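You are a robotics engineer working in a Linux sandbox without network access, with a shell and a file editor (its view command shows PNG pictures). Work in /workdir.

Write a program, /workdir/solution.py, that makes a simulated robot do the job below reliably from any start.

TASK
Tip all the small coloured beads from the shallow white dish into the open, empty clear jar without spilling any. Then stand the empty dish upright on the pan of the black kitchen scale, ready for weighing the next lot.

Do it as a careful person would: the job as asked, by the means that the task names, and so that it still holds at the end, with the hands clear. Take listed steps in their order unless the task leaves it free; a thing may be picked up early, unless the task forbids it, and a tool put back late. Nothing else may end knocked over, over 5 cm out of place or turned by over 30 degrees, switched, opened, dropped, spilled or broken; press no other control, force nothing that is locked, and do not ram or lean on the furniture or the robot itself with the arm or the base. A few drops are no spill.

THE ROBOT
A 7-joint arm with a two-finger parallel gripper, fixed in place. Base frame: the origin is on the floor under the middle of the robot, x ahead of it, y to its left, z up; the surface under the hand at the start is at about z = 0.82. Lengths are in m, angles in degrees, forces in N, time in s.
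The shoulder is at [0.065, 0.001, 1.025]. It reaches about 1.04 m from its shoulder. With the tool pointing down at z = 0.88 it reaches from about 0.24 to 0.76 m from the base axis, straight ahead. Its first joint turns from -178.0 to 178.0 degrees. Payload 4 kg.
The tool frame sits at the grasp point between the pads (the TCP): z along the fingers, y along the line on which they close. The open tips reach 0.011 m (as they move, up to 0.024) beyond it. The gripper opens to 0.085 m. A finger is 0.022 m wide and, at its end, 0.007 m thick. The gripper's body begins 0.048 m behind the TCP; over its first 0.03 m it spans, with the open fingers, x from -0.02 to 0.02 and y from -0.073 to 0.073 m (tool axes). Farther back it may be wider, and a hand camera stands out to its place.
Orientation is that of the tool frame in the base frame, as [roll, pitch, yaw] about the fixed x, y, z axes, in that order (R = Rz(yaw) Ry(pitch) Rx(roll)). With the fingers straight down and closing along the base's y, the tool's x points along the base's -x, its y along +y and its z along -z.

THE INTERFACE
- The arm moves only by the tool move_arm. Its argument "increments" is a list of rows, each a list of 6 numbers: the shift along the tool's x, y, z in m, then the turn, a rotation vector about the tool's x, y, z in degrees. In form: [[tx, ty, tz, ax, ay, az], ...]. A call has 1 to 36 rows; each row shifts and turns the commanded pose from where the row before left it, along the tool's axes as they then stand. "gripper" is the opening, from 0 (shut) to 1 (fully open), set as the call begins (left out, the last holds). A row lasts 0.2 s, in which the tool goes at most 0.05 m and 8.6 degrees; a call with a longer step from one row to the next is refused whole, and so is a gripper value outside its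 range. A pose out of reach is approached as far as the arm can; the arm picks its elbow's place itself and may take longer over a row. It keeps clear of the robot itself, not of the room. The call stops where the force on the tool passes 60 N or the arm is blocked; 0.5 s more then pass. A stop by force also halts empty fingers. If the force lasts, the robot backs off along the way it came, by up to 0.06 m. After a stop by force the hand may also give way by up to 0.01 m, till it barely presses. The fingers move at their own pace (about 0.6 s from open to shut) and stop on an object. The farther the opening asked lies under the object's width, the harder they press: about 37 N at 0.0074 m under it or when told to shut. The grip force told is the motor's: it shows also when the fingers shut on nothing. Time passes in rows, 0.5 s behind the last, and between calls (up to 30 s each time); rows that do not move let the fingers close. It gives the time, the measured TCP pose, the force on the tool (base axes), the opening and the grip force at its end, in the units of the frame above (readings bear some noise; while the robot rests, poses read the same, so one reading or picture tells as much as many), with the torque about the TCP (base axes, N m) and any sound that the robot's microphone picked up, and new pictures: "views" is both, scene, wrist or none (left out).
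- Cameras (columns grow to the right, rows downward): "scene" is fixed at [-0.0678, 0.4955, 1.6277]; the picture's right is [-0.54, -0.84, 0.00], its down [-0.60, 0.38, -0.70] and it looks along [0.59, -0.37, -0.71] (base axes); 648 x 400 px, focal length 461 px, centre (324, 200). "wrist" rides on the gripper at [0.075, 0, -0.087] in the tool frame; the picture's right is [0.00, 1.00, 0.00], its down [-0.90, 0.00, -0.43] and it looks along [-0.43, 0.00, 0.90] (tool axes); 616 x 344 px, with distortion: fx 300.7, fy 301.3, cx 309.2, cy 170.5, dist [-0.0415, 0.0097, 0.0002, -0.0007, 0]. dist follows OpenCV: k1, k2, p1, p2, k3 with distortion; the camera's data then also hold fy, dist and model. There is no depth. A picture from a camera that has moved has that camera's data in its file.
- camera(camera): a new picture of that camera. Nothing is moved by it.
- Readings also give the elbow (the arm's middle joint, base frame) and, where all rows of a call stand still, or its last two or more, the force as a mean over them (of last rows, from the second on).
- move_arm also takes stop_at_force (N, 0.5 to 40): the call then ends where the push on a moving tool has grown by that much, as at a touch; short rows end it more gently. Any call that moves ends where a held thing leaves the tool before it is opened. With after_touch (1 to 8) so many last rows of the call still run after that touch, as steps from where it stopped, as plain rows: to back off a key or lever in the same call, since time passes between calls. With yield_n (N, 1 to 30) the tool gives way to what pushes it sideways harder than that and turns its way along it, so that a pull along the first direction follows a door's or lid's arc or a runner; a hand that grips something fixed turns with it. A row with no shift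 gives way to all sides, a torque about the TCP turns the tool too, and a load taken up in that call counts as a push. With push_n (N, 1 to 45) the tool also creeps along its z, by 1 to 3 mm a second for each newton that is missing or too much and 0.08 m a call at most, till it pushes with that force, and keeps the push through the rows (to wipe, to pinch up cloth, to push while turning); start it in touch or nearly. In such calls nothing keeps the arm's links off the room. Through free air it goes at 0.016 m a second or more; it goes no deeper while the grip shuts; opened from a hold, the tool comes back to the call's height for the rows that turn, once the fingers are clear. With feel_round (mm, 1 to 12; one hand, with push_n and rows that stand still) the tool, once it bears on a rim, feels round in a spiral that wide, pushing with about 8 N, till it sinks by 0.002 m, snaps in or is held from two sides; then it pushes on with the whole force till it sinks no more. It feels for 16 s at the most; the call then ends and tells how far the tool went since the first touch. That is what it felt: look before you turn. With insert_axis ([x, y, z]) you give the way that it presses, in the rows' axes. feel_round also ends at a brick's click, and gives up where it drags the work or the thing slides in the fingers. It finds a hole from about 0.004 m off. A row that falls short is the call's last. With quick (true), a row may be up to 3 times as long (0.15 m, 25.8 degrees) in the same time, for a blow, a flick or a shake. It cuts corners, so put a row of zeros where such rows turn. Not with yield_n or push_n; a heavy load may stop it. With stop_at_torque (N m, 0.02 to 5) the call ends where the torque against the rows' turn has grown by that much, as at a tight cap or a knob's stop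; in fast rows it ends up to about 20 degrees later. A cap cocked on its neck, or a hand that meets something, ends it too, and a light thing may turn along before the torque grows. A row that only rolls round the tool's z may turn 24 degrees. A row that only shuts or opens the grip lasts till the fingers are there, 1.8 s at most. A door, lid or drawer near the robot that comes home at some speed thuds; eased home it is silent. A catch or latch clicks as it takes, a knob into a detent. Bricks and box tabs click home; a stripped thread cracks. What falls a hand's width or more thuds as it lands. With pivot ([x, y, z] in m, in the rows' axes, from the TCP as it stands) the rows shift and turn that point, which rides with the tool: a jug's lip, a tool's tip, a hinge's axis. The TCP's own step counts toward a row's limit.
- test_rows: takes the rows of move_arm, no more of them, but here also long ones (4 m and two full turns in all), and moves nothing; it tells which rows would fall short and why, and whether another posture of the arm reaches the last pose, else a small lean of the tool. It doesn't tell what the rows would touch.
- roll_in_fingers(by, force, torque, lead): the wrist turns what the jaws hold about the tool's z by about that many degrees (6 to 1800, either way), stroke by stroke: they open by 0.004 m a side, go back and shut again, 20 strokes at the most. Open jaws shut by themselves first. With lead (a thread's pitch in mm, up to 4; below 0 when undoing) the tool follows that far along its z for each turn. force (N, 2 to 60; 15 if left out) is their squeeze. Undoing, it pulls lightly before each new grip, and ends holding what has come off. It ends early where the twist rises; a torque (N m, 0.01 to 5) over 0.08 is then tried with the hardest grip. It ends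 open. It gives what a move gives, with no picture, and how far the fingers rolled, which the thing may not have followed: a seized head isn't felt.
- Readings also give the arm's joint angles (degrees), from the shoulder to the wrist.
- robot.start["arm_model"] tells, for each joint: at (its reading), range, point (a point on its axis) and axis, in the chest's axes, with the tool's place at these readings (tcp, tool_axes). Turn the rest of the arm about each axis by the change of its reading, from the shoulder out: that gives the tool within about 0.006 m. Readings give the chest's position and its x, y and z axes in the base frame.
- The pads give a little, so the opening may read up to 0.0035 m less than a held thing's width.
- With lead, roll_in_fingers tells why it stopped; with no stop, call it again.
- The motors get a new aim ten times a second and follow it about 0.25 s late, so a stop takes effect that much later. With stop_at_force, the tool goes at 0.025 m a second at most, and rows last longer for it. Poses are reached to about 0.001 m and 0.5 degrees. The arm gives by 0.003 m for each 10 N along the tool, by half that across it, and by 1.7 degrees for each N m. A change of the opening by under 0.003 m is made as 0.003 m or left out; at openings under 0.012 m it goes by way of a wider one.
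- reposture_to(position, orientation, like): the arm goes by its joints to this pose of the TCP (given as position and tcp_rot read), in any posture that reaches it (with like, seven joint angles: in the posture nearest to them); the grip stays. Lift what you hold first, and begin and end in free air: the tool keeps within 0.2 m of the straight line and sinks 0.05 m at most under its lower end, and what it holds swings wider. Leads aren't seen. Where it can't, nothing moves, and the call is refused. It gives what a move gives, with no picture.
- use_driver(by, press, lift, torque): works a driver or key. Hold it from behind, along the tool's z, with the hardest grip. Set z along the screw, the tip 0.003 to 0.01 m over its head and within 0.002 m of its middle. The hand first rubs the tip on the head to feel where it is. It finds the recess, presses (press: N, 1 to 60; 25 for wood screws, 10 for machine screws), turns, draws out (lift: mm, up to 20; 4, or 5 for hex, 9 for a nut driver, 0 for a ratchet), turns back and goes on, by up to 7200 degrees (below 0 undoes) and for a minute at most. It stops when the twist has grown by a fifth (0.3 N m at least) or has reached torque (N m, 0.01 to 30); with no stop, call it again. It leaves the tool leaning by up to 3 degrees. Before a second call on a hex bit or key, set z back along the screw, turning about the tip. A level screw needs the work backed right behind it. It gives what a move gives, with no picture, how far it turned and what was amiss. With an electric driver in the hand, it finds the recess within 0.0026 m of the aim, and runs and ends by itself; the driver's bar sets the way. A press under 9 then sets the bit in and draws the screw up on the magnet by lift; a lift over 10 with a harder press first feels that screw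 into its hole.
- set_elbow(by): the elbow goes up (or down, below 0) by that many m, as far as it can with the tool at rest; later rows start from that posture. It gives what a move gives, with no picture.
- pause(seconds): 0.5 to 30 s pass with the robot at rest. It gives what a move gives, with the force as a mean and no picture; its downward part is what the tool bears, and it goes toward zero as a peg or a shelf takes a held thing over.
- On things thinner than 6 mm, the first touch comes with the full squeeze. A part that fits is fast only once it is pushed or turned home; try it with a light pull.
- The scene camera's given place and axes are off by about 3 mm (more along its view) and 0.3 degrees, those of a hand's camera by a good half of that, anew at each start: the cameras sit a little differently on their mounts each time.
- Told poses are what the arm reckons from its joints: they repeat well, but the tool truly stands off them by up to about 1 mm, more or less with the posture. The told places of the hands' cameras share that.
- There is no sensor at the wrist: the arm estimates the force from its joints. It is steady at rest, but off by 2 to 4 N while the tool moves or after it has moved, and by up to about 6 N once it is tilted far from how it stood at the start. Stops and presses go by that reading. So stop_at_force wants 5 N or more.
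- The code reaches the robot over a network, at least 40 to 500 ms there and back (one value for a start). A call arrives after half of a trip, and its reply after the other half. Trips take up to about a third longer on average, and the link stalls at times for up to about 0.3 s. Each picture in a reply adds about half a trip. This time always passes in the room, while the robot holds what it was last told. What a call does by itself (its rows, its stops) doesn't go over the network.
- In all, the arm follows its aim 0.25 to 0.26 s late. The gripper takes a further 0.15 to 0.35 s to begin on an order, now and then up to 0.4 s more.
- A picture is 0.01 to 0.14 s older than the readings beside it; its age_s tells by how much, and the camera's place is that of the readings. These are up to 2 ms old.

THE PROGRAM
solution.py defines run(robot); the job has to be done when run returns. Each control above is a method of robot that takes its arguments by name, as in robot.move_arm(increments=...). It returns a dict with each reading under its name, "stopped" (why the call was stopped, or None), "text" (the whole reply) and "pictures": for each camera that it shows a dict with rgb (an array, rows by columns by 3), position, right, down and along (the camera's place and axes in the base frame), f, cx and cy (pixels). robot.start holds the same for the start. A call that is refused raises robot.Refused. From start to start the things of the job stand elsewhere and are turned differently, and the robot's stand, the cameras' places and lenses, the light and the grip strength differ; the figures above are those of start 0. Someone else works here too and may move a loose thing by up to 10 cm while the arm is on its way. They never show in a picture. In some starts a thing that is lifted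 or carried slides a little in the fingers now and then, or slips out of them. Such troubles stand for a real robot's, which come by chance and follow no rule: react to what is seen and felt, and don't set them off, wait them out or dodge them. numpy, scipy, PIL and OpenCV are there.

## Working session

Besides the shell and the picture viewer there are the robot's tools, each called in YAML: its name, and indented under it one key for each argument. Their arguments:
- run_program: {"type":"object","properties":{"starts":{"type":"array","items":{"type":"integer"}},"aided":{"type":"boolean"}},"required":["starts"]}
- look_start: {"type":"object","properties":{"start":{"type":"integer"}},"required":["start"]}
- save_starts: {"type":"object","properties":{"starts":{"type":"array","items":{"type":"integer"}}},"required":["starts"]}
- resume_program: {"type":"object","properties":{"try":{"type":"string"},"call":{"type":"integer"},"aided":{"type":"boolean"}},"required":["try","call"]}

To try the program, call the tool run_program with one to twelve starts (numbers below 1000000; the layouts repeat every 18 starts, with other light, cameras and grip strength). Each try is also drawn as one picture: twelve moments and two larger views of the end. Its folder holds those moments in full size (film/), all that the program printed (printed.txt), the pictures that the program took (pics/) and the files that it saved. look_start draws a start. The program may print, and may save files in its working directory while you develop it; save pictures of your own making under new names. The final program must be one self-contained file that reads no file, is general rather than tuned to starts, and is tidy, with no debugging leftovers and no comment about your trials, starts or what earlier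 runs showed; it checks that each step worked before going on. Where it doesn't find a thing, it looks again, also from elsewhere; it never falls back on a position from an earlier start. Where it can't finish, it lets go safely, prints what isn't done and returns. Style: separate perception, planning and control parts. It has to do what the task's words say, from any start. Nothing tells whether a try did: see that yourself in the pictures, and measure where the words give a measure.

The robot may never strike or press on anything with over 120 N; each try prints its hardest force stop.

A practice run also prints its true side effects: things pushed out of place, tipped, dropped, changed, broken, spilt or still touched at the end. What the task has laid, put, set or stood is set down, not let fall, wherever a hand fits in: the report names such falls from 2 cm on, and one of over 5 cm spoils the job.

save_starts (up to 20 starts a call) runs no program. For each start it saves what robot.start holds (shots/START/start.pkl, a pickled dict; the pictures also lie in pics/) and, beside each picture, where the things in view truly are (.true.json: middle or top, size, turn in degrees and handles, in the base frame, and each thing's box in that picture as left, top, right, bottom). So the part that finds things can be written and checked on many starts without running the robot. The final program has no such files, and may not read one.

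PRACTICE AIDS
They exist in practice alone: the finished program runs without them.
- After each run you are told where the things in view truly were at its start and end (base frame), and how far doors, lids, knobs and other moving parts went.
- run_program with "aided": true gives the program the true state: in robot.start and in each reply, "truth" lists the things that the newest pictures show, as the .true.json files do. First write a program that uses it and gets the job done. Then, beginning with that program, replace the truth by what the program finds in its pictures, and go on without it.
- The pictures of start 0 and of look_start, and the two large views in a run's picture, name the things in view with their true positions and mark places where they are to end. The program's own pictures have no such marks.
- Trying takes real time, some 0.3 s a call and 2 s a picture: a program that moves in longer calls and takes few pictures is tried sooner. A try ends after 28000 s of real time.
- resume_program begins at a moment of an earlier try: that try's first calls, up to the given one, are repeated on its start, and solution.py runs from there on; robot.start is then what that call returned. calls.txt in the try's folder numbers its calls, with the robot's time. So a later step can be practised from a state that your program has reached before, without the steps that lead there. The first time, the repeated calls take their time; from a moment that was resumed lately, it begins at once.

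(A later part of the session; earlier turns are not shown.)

View /workdir/m_scene0.png

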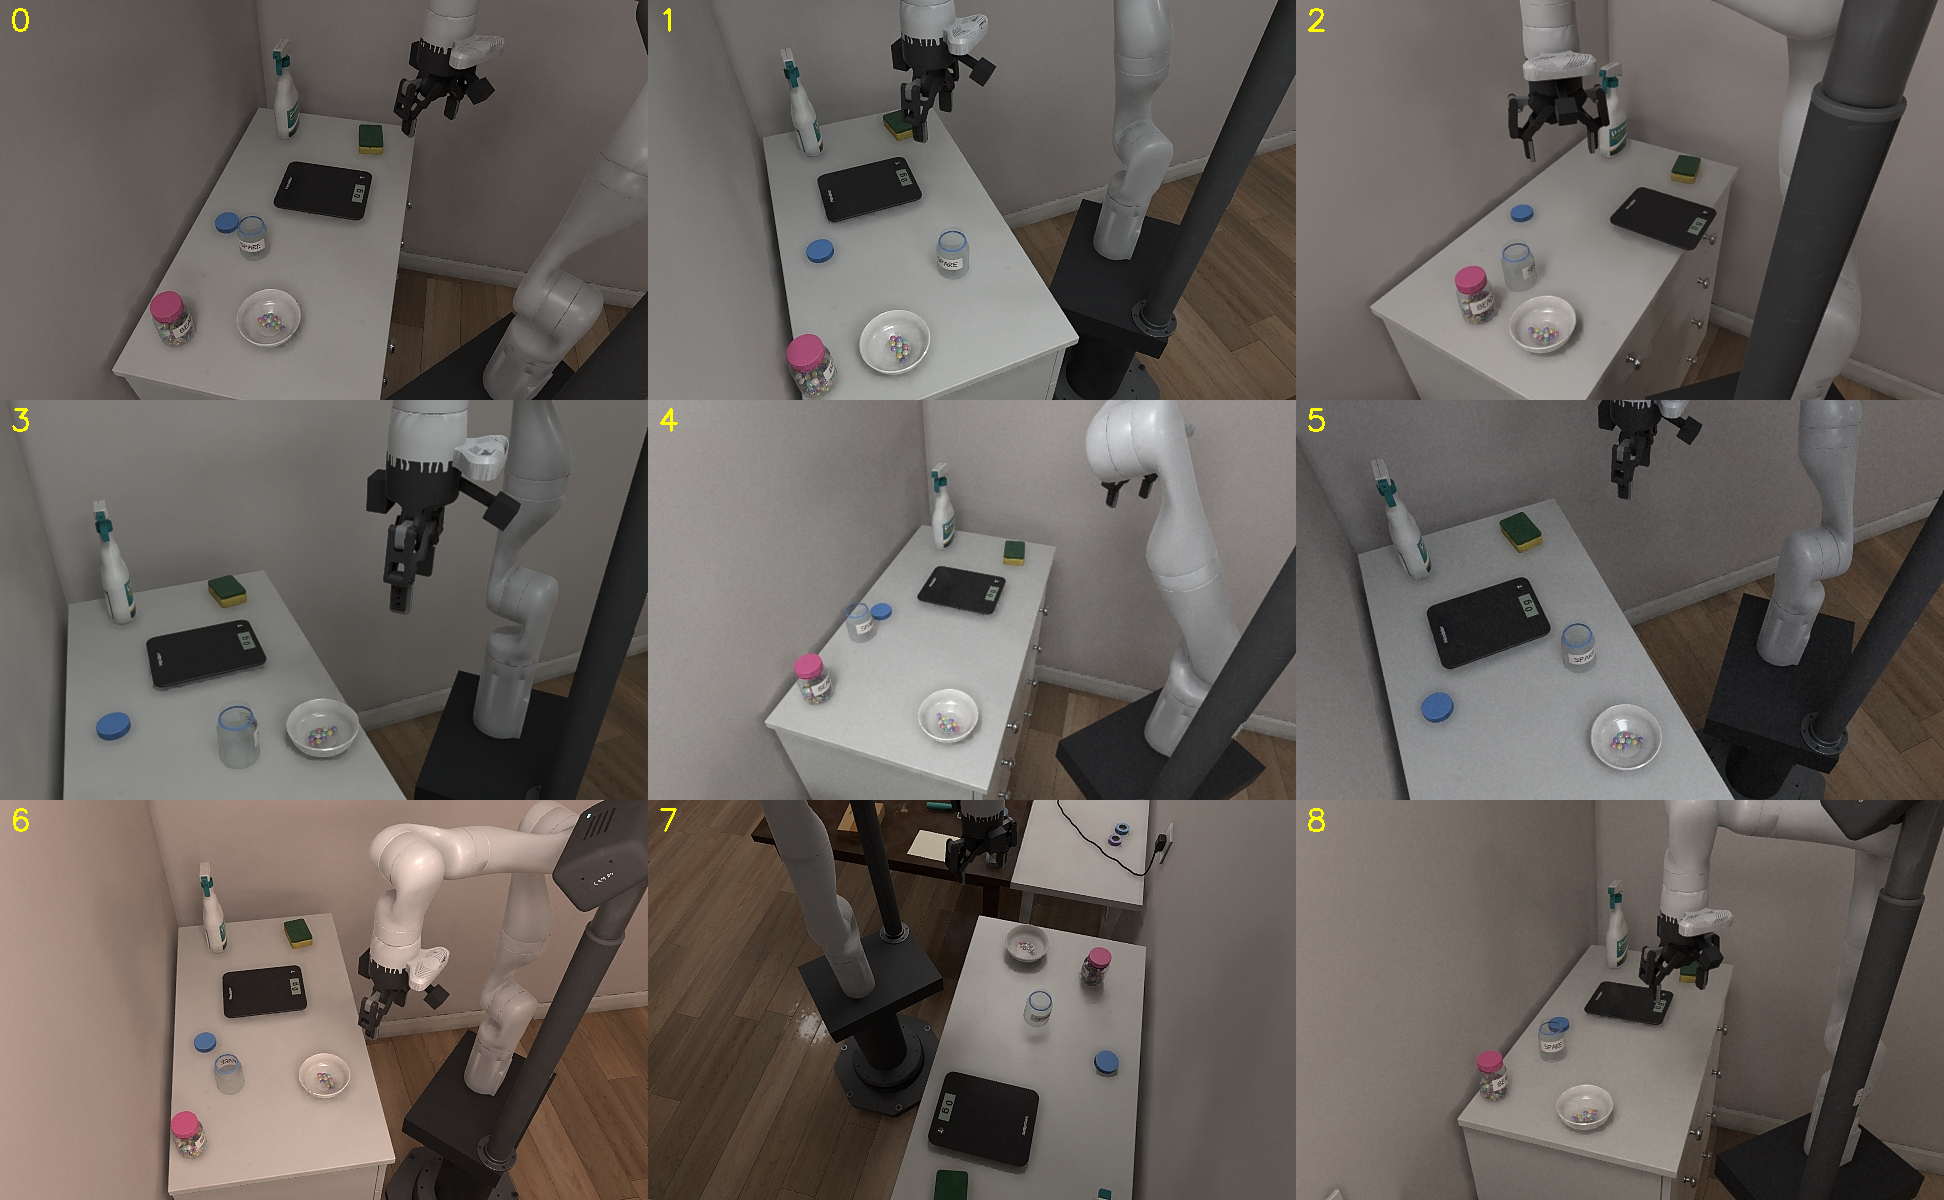

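View /workdir/m_scene1.png

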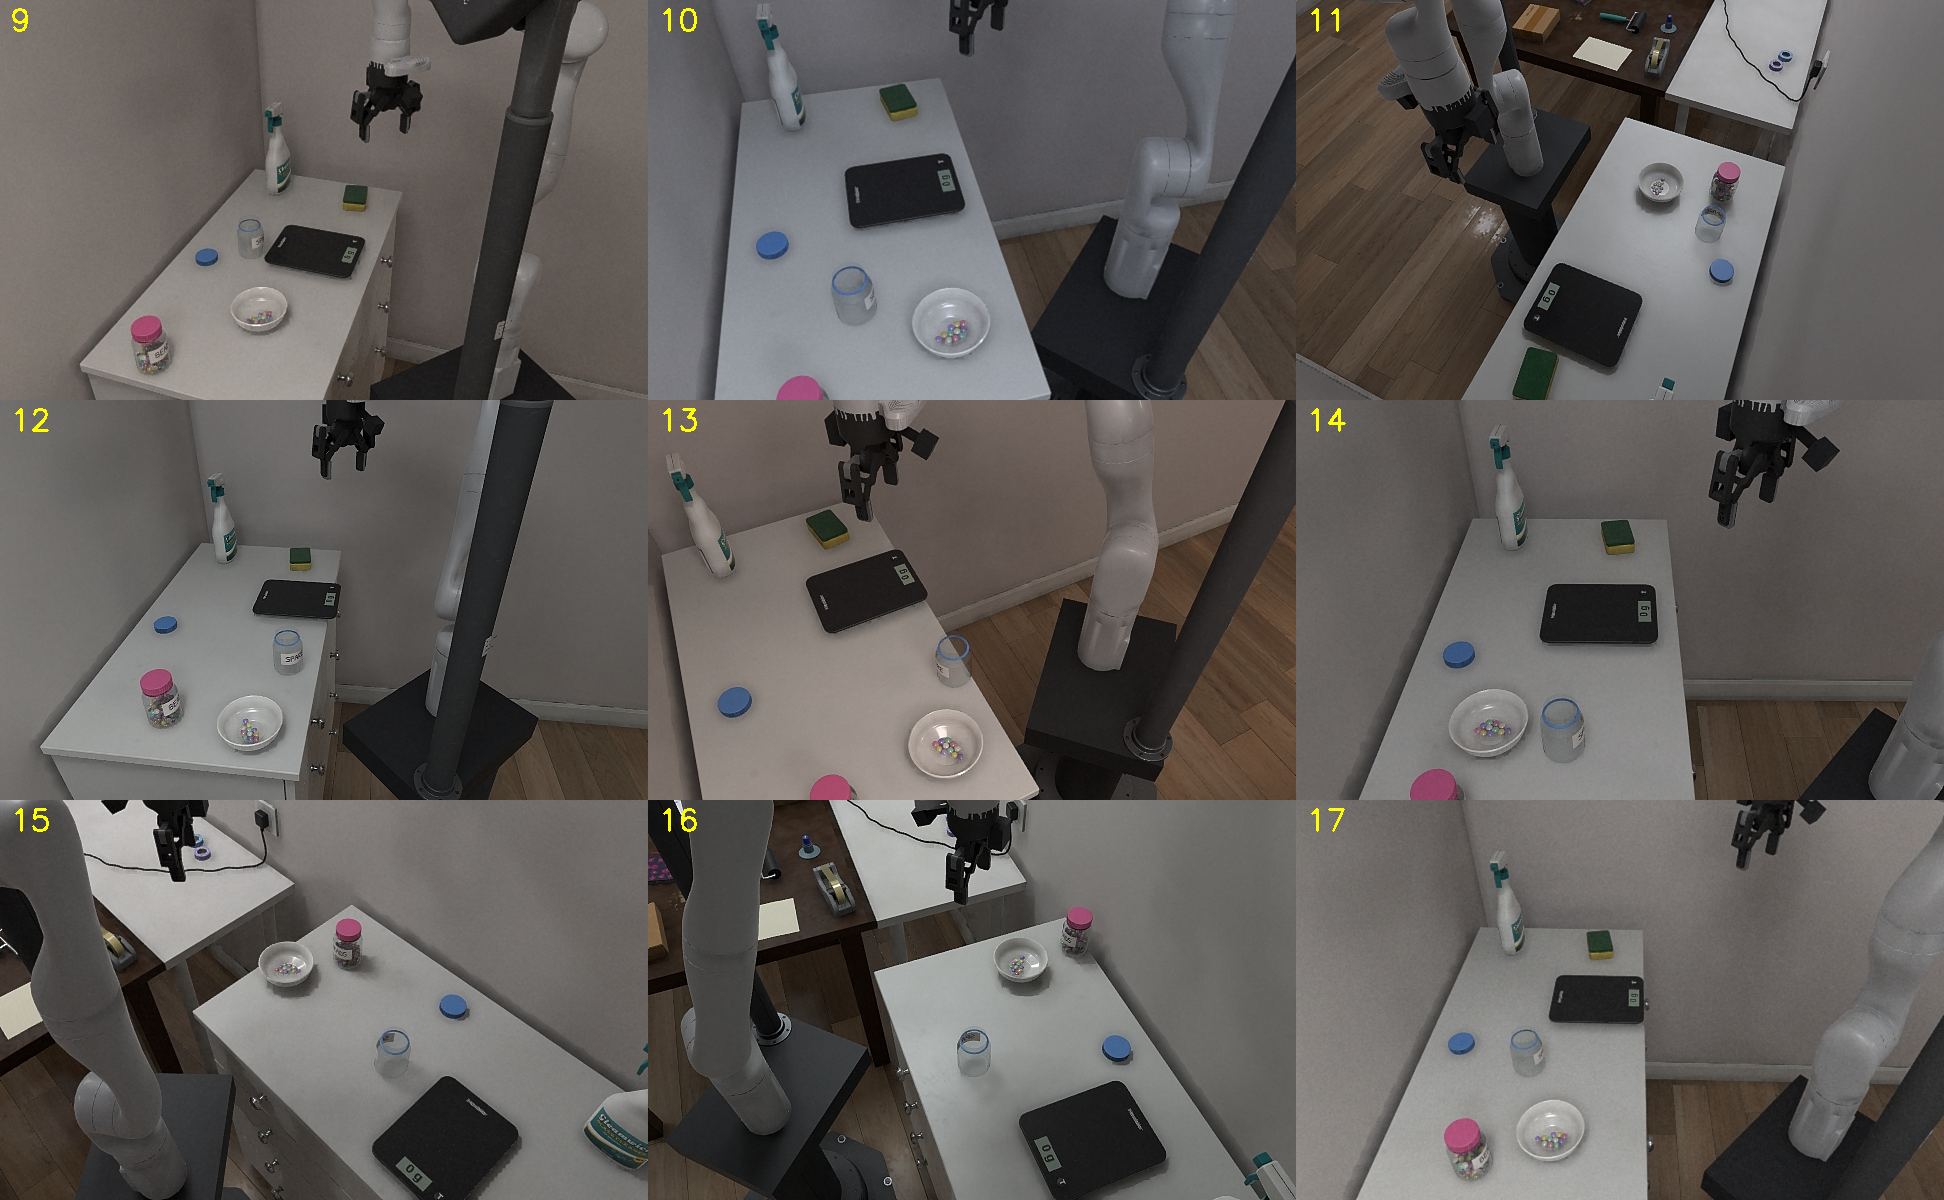

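View /workdir/m_wrist0.png

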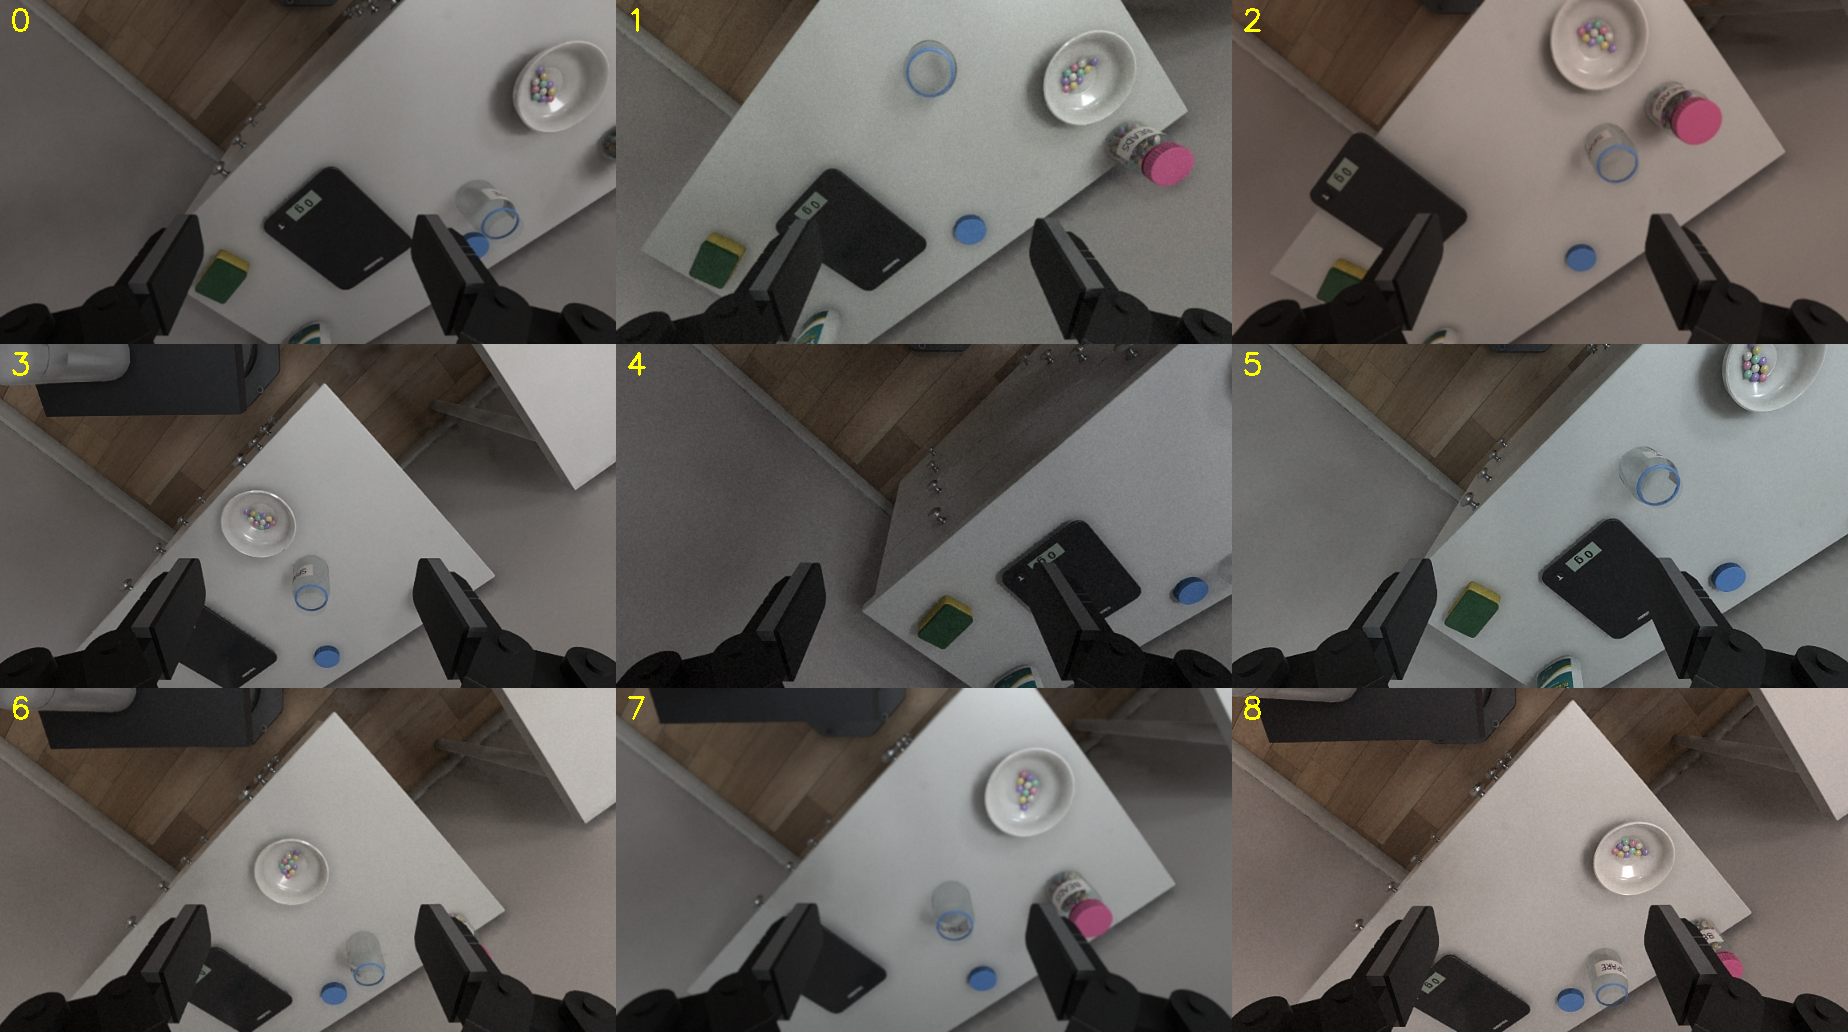

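View /workdir/m_wrist1.png

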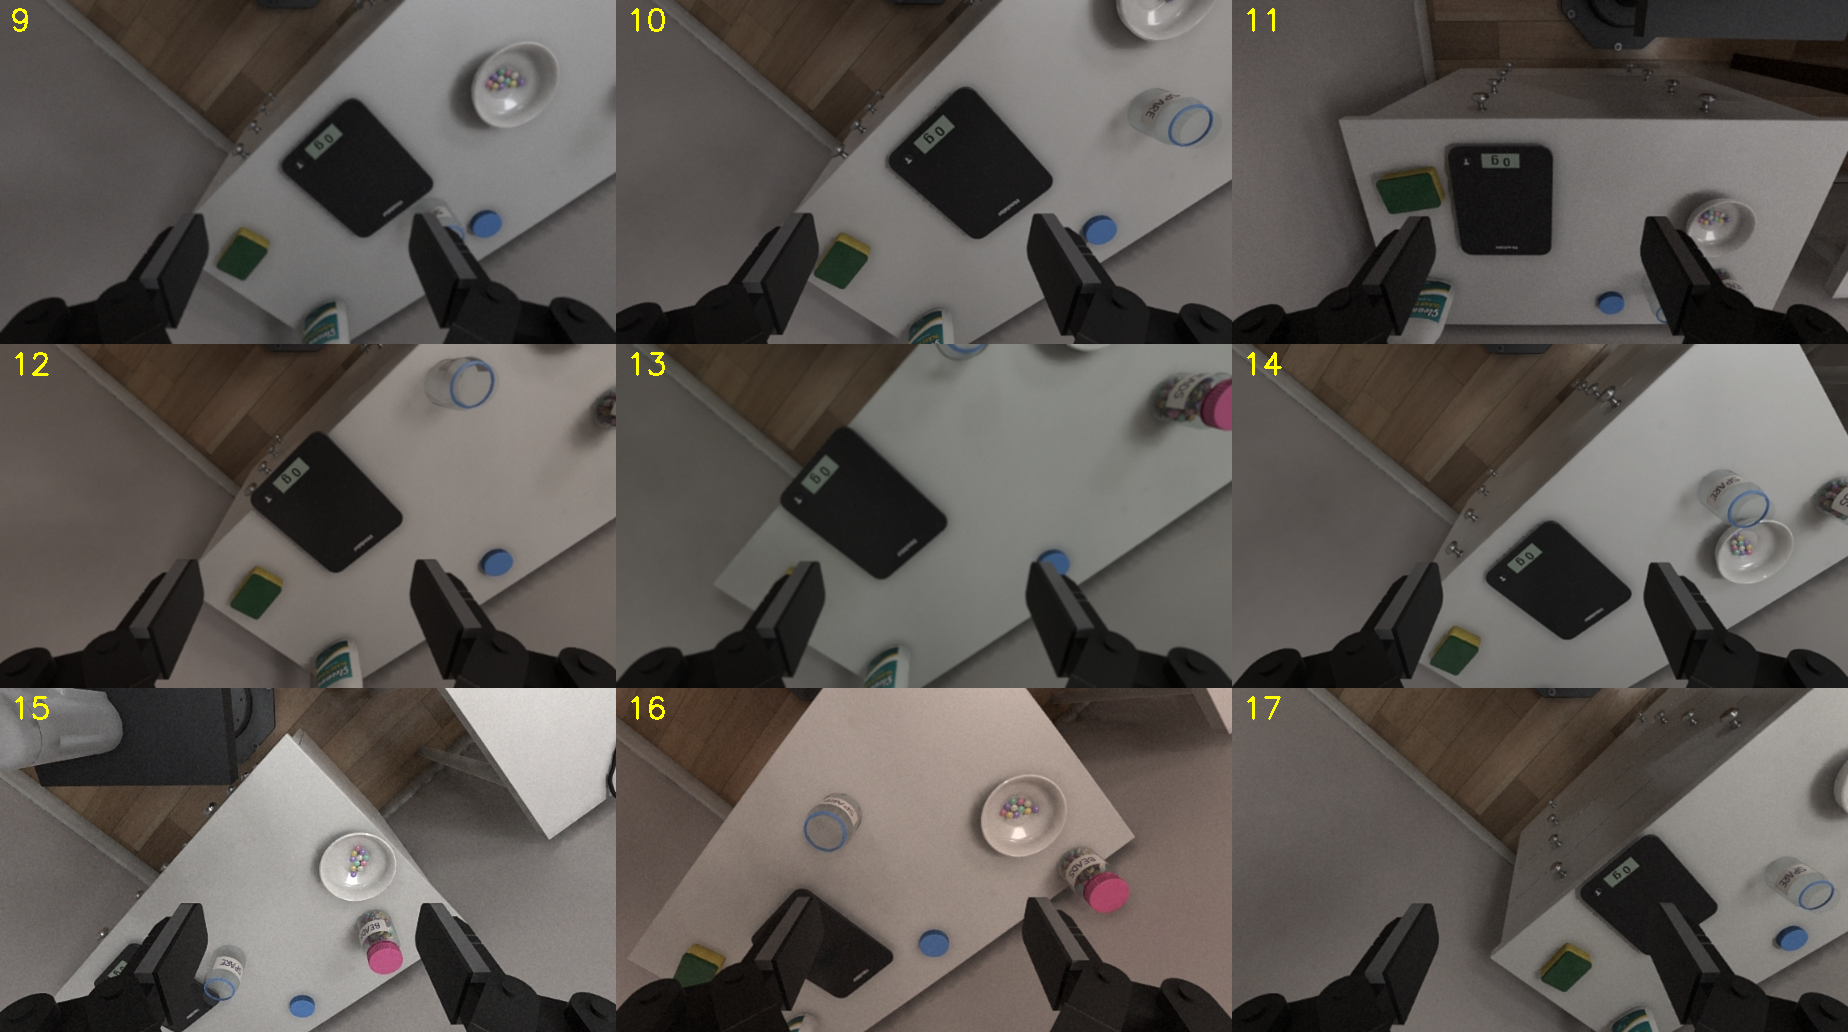

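```bash
cd /workdir; python3 -c "
import numpy,scipy,cv2,PIL;print(numpy.__version__,scipy.__version__,cv2.__version__)
import pkgutil;print([m.name for m in pkgutil.iter_modules() if 'site-packages' in str(m.module_finder)])"
mkdir -p dev; cat > dev/base.py <<'E'
import numpy as np, cv2, pickle
from scipy.spatial.transform import Rotation as Rot

def pose_of(r):
    return np.array(r['position'],float), Rot.from_euler('xyz', r['tcp_rot'], degrees=True).as_matrix()

def rows_through(p, R, poses):
    rows=[]
    for q,Q in poses:
        rows.append([*(R.T@(q-p)), *Rot.from_matrix(R.T@Q).as_rotvec(degrees=True)])
        p,R=q,Q
    return [[float(v) for v in r] for r in rows]

def line(p,R,q,Q,step=0.04,turn=7.):
    rv=Rot.from_matrix(R.T@Q).as_rotvec()
    n=int(max(1,np.ceil(np.linalg.norm(q-p)/step),np.ceil(np.degrees(np.linalg.norm(rv))/turn)))
    return [(p+(q-p)*k/n, R@Rot.from_rotvec(rv*k/n).as_matrix()) for k in range(1,n+1)]

class Arm:
    def __init__(s,robot):
        s.robot=robot; s.last=robot.start; s.log=[]
    @property
    def pose(s): return pose_of(s.last)
    def follow(s,poses,views=None,**kw):
        while poses:
            part,poses=poses[:36],poses[36:]
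            k=dict(kw)
            if views and not poses: k['views']=views
            s.last=s.robot.move_arm(increments=rows_through(*s.pose,part),**k)
            p,R=s.pose
            print('t',s.last['t'],'err',np.round((p-part[-1][0])*1000,1),np.round(np.degrees(Rot.from_matrix(R.T@part[-1][1]).magnitude()),2),s.last['stopped'],s.last['joint angles'],s.last['contact_force'],s.last['ft_torque'],s.last['opening'],s.last['gripper_force'])
        s.log.append(s.last)
        return s.last
    def go(s,q,Q,step=0.04,turn=7.,**kw):
        return s.follow(line(*s.pose,np.array(q,float),Q,step,turn),**kw)
    def save(s):
        pickle.dump(s.log,open('log.pkl','wb'))

CAM=np.array([0.075,0,-0.087])
def look_pose(target,dist,az,el):
    """camera looks at the target; az: heading of the view, el: angle under the horizon"""
    az,el=np.radians([az,el])
    h=np.array([np.cos(az),np.sin(az),0]); up=np.array([0,0,1.])
    along=h*np.cos(el)-up*np.sin(el)
    down=h*np.sin(el)+up*np.cos(el)
    right=np.cross(down,along)
    T=np.array([[0,1,0],[-0.9028,0,-0.4302],[-0.4302,0,0.9028]]).T
    R=np.column_stack([right,down,along])@np.linalg.inv(T)
    R=Rot.from_matrix(R).as_matrix()
    c=np.array(target)-dist*along
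    return c-R@CAM,R
def truth(r,name,key='centre'):
    return [t for t in r['truth'] if t['name']==name]
E
cat > dev/e1.py <<'E'
def run(robot):
    a=Arm(robot)
    print(robot.start['truth'])
    D=np.array([0.371,0.343,0.85]); J=np.array([0.555,0.284,0.9]); S=np.array([0.624,0.059,0.838])
    for T,d,az,el in [(D,0.25,20,85),(D,0.17,20,85),(D,0.17,20,60),(D,0.2,60,40),(D,0.22,100,30),(D,0.3,20,85),(J,0.17,20,88),(J,0.18,20,55),(J,0.2,20,30),(J,0.3,20,70),(S,0.25,10,85)]:
        p,R=look_pose(T,d,az,el)
        r=a.go(p,R,views='wrist')
    print(r['text'])
    print(r.keys())
    t=robot.test_rows(increments=[[0,0,0,0,0,180],[0,0,0,0,0,170],[0.5,0,0,0,0,0]])
    print(t)
    a.save()
E
cat dev/base.py dev/e1.py > solution.py
```

```text
2.3.5 1.16.1 4.12.0
['OpenGL', 'PIL', 'absl', 'etils', 'fsspec', 'glfw', 'importlib_resources', 'mujoco', 'numpy', 'scipy', 'typing_extensions', 'zipp']
```

run_program:
  starts: [0]
  aided: true

```text
start 0: the program ran to its end; ended at 26 s after 12 calls; force stops 0; side effects: none; picture: runs/002_start0/film.png
truly, at the start (base frame, m): sorting dish middle [0.371, 0.343, 0.841], turned 115.0 degrees; bead jar middle [0.555, 0.284, 0.869], turned -128.0 degrees; kitchen scale pan top [0.637, 0.072, 0.838], turned -45.0 degrees; kitchen scale tare button middle [0.602, -0.041, 0.839], slid to -0.0 (shut 0.0, open 0.002); kitchen scale middle [0.624, 0.059, 0.829], turned -45.0 degrees
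truly, at the end (base frame, m): sorting dish middle [0.371, 0.343, 0.841], turned 115.0 degrees; bead jar middle [0.555, 0.284, 0.869], turned -128.0 degrees; kitchen scale pan top [0.637, 0.072, 0.838], turned -45.0 degrees; kitchen scale middle [0.624, 0.059, 0.829], turned -45.0 degrees; kitchen scale tare button middle [0.602, -0.041, 0.839], slid to -0.0 (shut 0.0, open 0.002); jar lid middle [0.657, 0.304, 0.827], turned -45.0 degrees; spray bottle middle [0.898, 0.007, 0.955], turned -45.0 degrees; sponge middle [0.721, -0.155, 0.836]; top craft chest drawer middle [0.531, 0.107, 0.696], slid to 0.0 (shut 0.0, open 0.373); jar lid middle [0.454, 0.497, 0.914], turned -45.0 degrees
truly, parts that move: kitchen scale tare button slides from 0 (shut) to 2 (open) mm: -0 at the start, -0 to -0 on the way, -0 at the end; top craft chest drawer slides from 0 (shut) to 373 (open) mm: 0 at the start, 0 to 0 on the way, 0 at the end; spray bottle trigger turns from 0 (shut) to 20 (open) degrees: -0 at the start, -0 to -0 on the way, -0 at the end
 axes: [[1.0, 0.0, 0.0], [0.0, 1.0, 0.0], [0.0, 0.0, 1.0]]
dict_keys(['stopped', 'text', 't', 'position', 'tcp_rot', 'contact_force', 'ft_torque', 'opening', 'gripper_force', 'joint angles', 'elbow', 'out of reach, approached as far as the arm can', "joints allow a turn about the tool's z of", 'chest position', 'chest axes', 'truth', 'pictures'])
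{'stopped': None, 'text': 'would fall short: row 2, 3 (row 2: joint 1, 6, 7 at its end (1 is at the shoulder); short by 0.001 m and 7.0 degrees; another posture of the arm reaches the last pose)', 'would fall short': 'row 2, 3 (row 2: joint 1, 6, 7 at its end (1 is at the shoulder); short by 0.001 m and 7.0 degrees; another posture of the arm reaches the last pose)', 'truth': [{'name': 'sorting dish', 'centre': [0.371, 0.343, 0.841], 'size': [0.12, 0.117, 0.041], 'yaw': 115.0, 'tilt': 0, 'foot_top_z': [0.82, 0.861]}, {'name': 'bead jar', 'centre': [0.555, 0.284, 0.869], 'size': [0.064, 0.064, 0.098], 'yaw': -128.0, 'tilt': 0, 'foot_top_z': [0.82, 0.918]}, {'name': 'kitchen scale pan', 'top': [0.637, 0.072, 0.838], 'size': [0.146, 0.14], 'yaw': -45.0}, {'name': 'kitchen scale', 'centre': [0.624, 0.059, 0.829], 'size': [0.17, 0.22, 0.018], 'yaw': -45.0, 'tilt': 0, 'foot_top_z': [0.82, 0.838]}, {'name': 'kitchen scale tare button', 'centre': [0.602, -0.041, 0.839], 'handles': [[0.602, -0.041, 0.841]], 'moves': 'slides', 'axis': [0.0, 0.0, -1.0], 'now': -0.0, 'shut_open': [0.0, 0.002]}, {'name': 'spray bottle trigger', 'centre': [0.872, 0.033, 1.045], 'handles': [[0.867, 0.038, 1.04]], 'moves': 'turns', 'axis': [-0.71, -0.71, 0.0], 'pivot': [0.875, 0.03, 1.068], 'now': -0.0, 'shut_open': [0.0, 20.0]}, {'name': 'jar lid', 'centre': [0.657, 0.304, 0.827], 'size': [0.054, 0.054, 0.015], 'yaw': -45.0, 'tilt': 0, 'foot_top_z': [0.82, 0.835]}, {'name': 'spray bottle', 'centre': [0.898, 0.007, 0.955], 'size': [0.111, 0.058, 0.27], 'yaw': -45.0, 'tilt': 0, 'foot_top_z': [0.82, 1.09]}, {'name': 'sponge', 'centre': [0.721, -0.155, 0.836], 'corners': [[0.775, -0.156, 0.823], [0.702, -0.105, 0.823], [0.667, -0.154, 0.823], [0.741, -0.206, 0.837]], 'top_z': 0.852}, {'name': 'top craft chest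 drawer', 'centre': [0.531, 0.107, 0.696], 'handles': [[0.25, 0.129, 0.715], [0.553, -0.174, 0.715]], 'moves': 'slides', 'axis': [-0.71, -0.71, 0.0], 'now': 0.0, 'shut_open': [0.0, 0.373]}, {'name': 'jar lid', 'centre': [0.454, 0.497, 0.914], 'size': [0.054, 0.054, 0.015], 'yaw': -45.0, 'tilt': 0, 'foot_top_z': [0.906, 0.921]}], 'pictures': {}}
```

```bash
cd /workdir; ls runs runs/002_start0 runs/002_start0/*/; cut -c1-260 runs/002_start0/printed.txt; cat runs/002_start0/calls.txt | cut -c1-200
cat > mont.py <<'E'
import sys,cv2,numpy as np
out,cols,scale=sys.argv[1],int(sys.argv[2]),float(sys.argv[3])
ims=[]
for f in sys.argv[4:]:
    a=cv2.imread(f); a=cv2.resize(a,None,fx=scale,fy=scale,interpolation=cv2.INTER_CUBIC)
    cv2.putText(a,f.split('/')[-1][:-4],(5,18),0,0.55,(0,255,255),1); ims.append(a)
h=max(a.shape[0] for a in ims);w=max(a.shape[1] for a in ims)
ims=[np.pad(a,((0,h-a.shape[0]),(0,w-a.shape[1]),(0,0))) for a in ims]
while len(ims)%cols: ims.append(np.zeros_like(ims[0]))
cv2.imwrite(out,np.vstack([np.hstack(ims[i:i+cols]) for i in range(0,len(ims),cols)]))
E
python3 mont.py m.png 3 1 runs/002_start0/pics/*wrist.png
```

```text
runs:
002_start0

runs/002_start0:
calls.txt
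film
film.png
log.pkl
pics
printed.txt
solution.py

runs/002_start0/film/:
00_0s.png
01_0s.png
02_5s.png
03_5s.png
04_11s.png
05_11s.png
06_18s.png
07_18s.png
08_25s.png
09_25s.png
10_26s.png
11_26s.png

runs/002_start0/pics/:
000_scene.json
000_scene.png
000_wrist.json
000_wrist.png
001_wrist.json
001_wrist.png
002_wrist.json
002_wrist.png
003_wrist.json
003_wrist.png
005_wrist.json
005_wrist.png
006_wrist.json
006_wrist.png
008_wrist.json
008_wrist.png
009_wrist.json
009_wrist.png
010_wrist.json
010_wrist.png
012_wrist.json
012_wrist.png
013_wrist.json
013_wrist.png
014_wrist.json
014_wrist.png
[{'name': 'sorting dish', 'centre': [0.371, 0.343, 0.841], 'size': [0.12, 0.117, 0.041], 'yaw': 115.0, 'tilt': 0, 'foot_top_z': [0.82, 0.861]}, {'name': 'bead jar', 'centre': [0.555, 0.284, 0.869], 'size': [0.064, 0.064, 0.098], 'yaw': -128.0, 'tilt': 0, 'foot
t 2.9 err [ -1.8 -86.4  44.9] 7.21 None [175.2, -48.8, 95.4, 77.4, 35.9, 102.6, 120.9] [-0.7, 1.1, 0.3] [-0.15, -0.3, -0.03] 0.0853 0.0
t 4.1 err [ -7.3 -87.2 122.5] 7.63 None [175.3, -49.9, 94.2, 77.3, 36.9, 103.0, 119.5] [-0.3, 2.4, 0.9] [-0.29, -0.2, -0.01] 0.0853 0.0
t 5.4 err [ 15.8 -65.   96.8] 17.0 None [175.5, -50.0, 94.0, 82.1, 39.4, 97.7, 117.8] [0.0, 0.1, 0.7] [0.04, -0.09, -0.12] 0.0853 0.1
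t 8.3 err [ 0.4 -0.2  0.9] 0.2 None [159.9, -52.1, 79.1, 127.6, 73.9, 59.2, 125.5] [-1.9, 0.8, 1.9] [-0.18, -0.1, -0.15] 0.0853 0.0
t 11.3 err [-0.7  0.3 -0.5] 0.31 None [172.9, -107.0, 28.6, 116.8, 80.9, 117.3, 175.4] [-3.8, -2.7, 2.2] [0.11, -0.38, -0.32] 0.0853 0.0
t 14.6 err [  0.8 -27.5 -36.7] 31.92 None [175.5, -49.7, 93.4, 85.1, 40.7, 87.9, 147.3] [-1.0, 1.3, 0.6] [-0.21, -0.13, -0.07] 0.0853 0.0
t 15.8 err [-192.9   25.2   43.8] 33.19 None [175.2, -50.0, 93.4, 84.8, 40.8, 88.0, 147.3] [-0.7, 3.0, 1.9] [-0.48, -0.18, 0.03] 0.0853 0.1
t 17.9 err [ 0.7  0.1 -0.5] 0.13 None [172.7, -48.3, 106.1, 81.9, 53.3, 76.9, 132.9] [-0.8, 0.6, 0.3] [-0.11, -0.16, -0.1] 0.0853 0.0
t 19.8 err [-1.1 -0.8  0.1] 0.3 None [161.6, -28.7, 108.0, 118.7, 74.9, 41.5, 100.7] [-0.5, -0.7, 2.1] [0.09, 0.12, -0.06] 0.0853 0.1
t 22.1 err [ -4.3  -1.6 -22.5] 8.09 None [175.3, -48.5, 95.9, 66.2, 51.1, 99.3, 136.5] [0.2, -1.3, 1.4] [0.17, 0.04, -0.14] 0.0853 0.1
t 24.8 err [-18.   27.8  10.9] 3.57 None [175.1, -62.8, 116.9, 30.8, 49.7, 117.5, 167.2] [-1.2, 0.9, 0.5] [-0.13, -0.21, -0.06] 0.0853 0.0
t: 24.8
position: [0.6238, 0.0899, 0.9902]
tcp_rot: [179.6, -17.2, -168.5]
contact_force: [-1.2, 0.9, 0.5]
ft_torque: [-0.13, -0.21, -0.06]
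opening: 0.0853
gripper_force: 0.0
joint angles: [175.1, -62.8, 116.9, 30.8, 49.7, 117.5, 167.2]
elbow: [0.432, -0.017, 1.2221]
out of reach, approached as far as the arm can: row 7 (row 7: joint 1, 6 at its end (1 is at the shoulder); short by 0.035 m and 4.0 degrees)
joints allow a turn about the tool's z of: [340.0, 0.0]
chest position: [-0.0, 0.0002, 1.0247]
chest axes: [[1.0, 0.0, 0.0], [0.0, 1.0, 0.0], [0.0, 0.0, 1.0]]
dict_keys(['stopped', 'text', 't', 'position', 'tcp_rot', 'contact_force', 'ft_torque', 'opening', 'gripper_force', 'joint angles', 'elbow', 'out of reach, approached as far as the arm can', "joints allow a turn about the tool's z of", 'chest position', 'chest
{'stopped': None, 'text': 'would fall short: row 2, 3 (row 2: joint 1, 6, 7 at its end (1 is at the shoulder); short by 0.001 m and 7.0 degrees; another posture of the arm reaches the last pose)', 'would fall short': 'row 2, 3 (row 2: joint 1, 6, 7 at its end 
1 2.9 s move_arm
2 4.1 s move_arm
3 5.4 s move_arm
4 8.3 s move_arm
5 11.3 s move_arm
6 14.6 s move_arm
7 15.8 s move_arm
8 17.9 s move_arm
9 19.8 s move_arm
10 22.1 s move_arm
11 24.8 s move_arm
12 25.4 s test_rows
```

View /workdir/m.png

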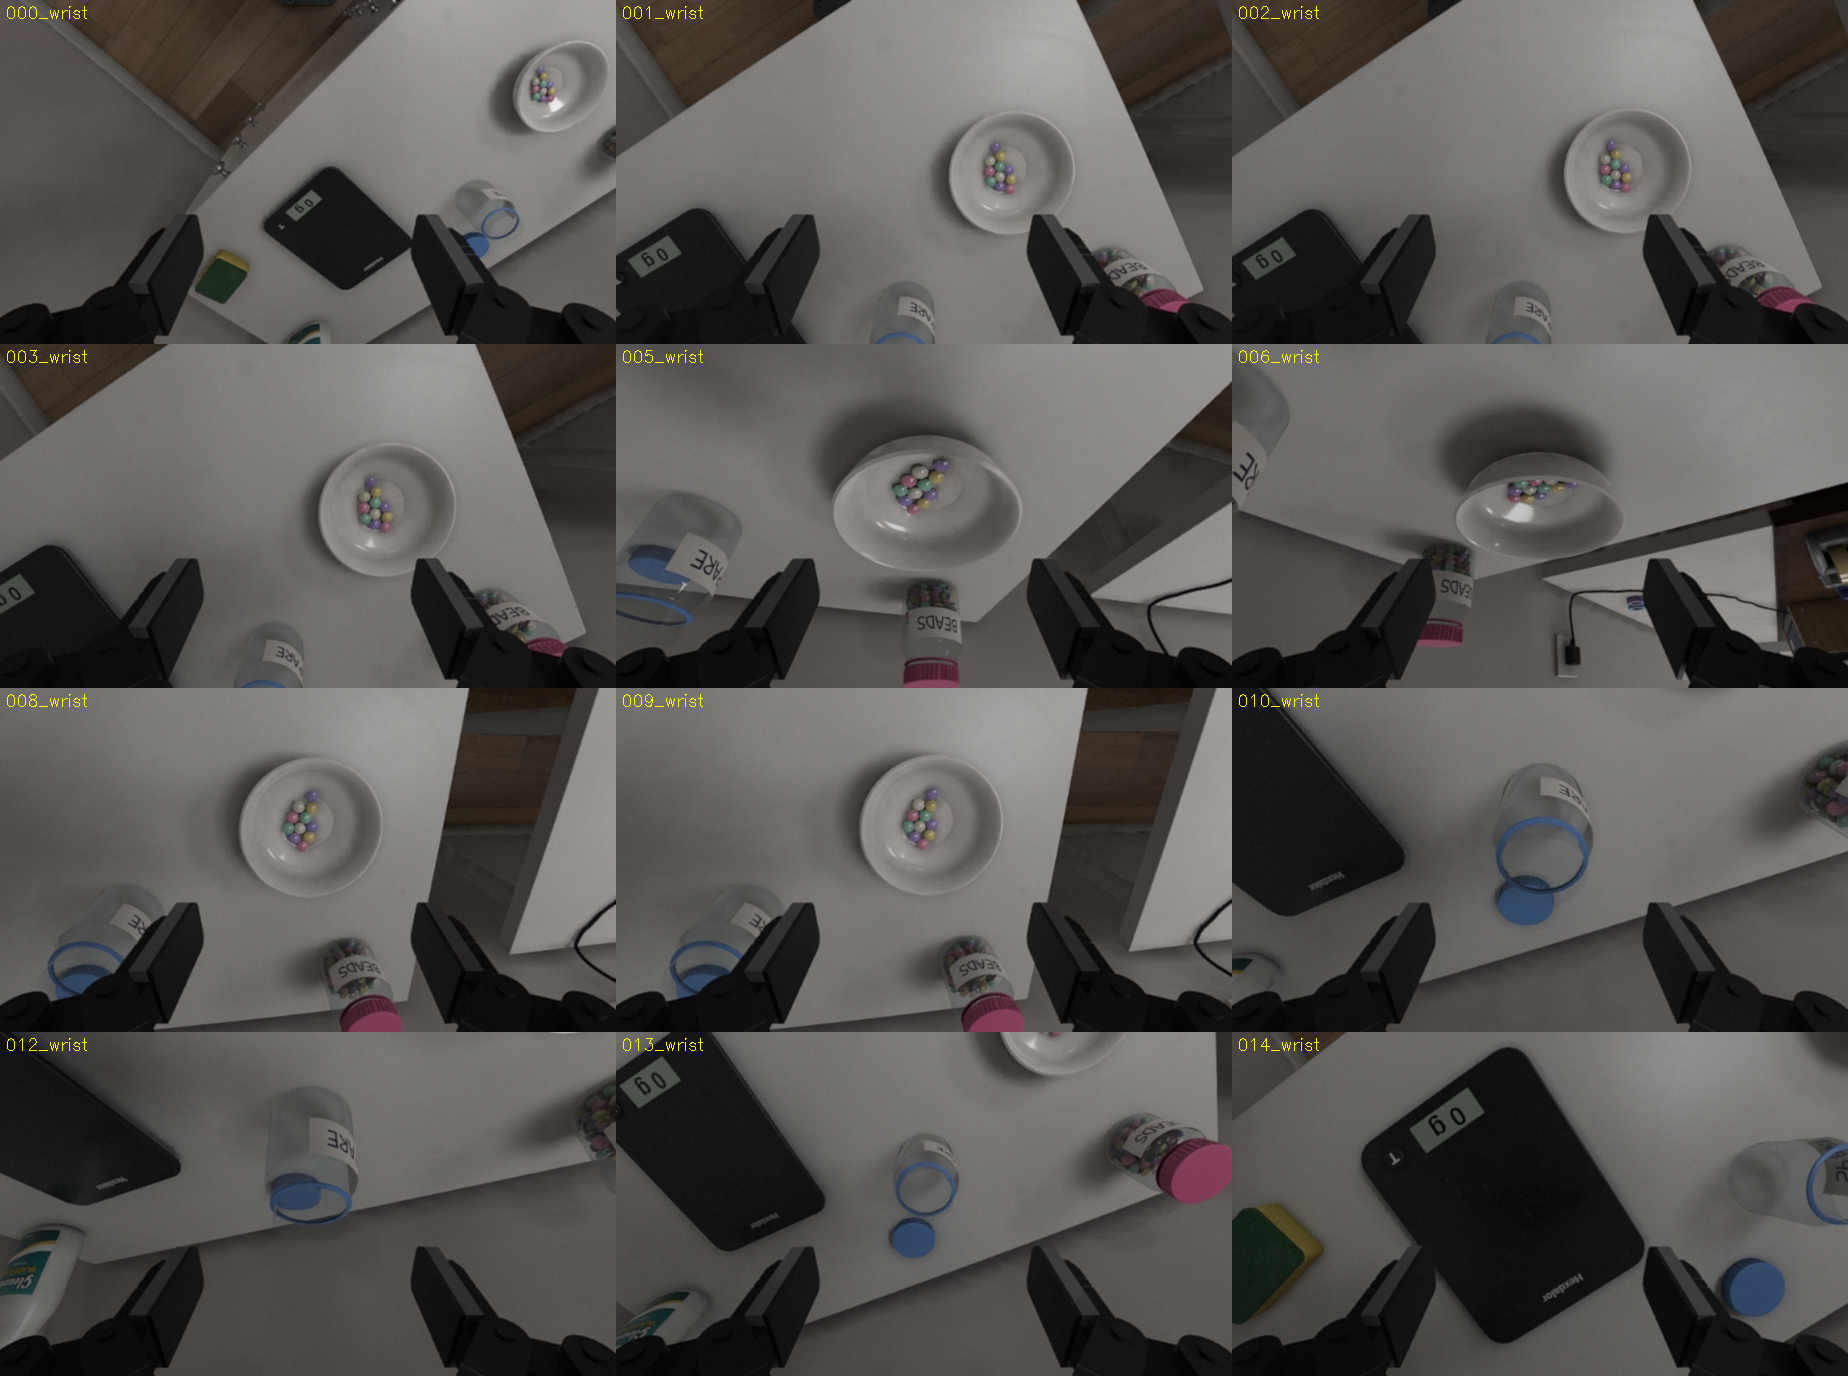

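```bash
cd /workdir; python3 -c "
import cv2,numpy as np
def crop(n,x,y,w,h,s):
    a=cv2.imread(f'runs/002_start0/pics/{n}_wrist.png')[y:y+h,x:x+w]
    a=np.clip(a*1.5,0,255).astype(np.uint8)
    return cv2.resize(a,None,fx=s,fy=s,interpolation=cv2.INTER_CUBIC)
cv2.imwrite('m.png',np.vstack([np.hstack([crop('005',200,70,220,170,4),crop('006',200,70,220,170,4)]),np.hstack([crop('008',200,55,220,170,4),crop('010',200,65,220,170,4)])]))
import mujoco;print(mujoco.__version__)
"
```

```text
3.10.0
```

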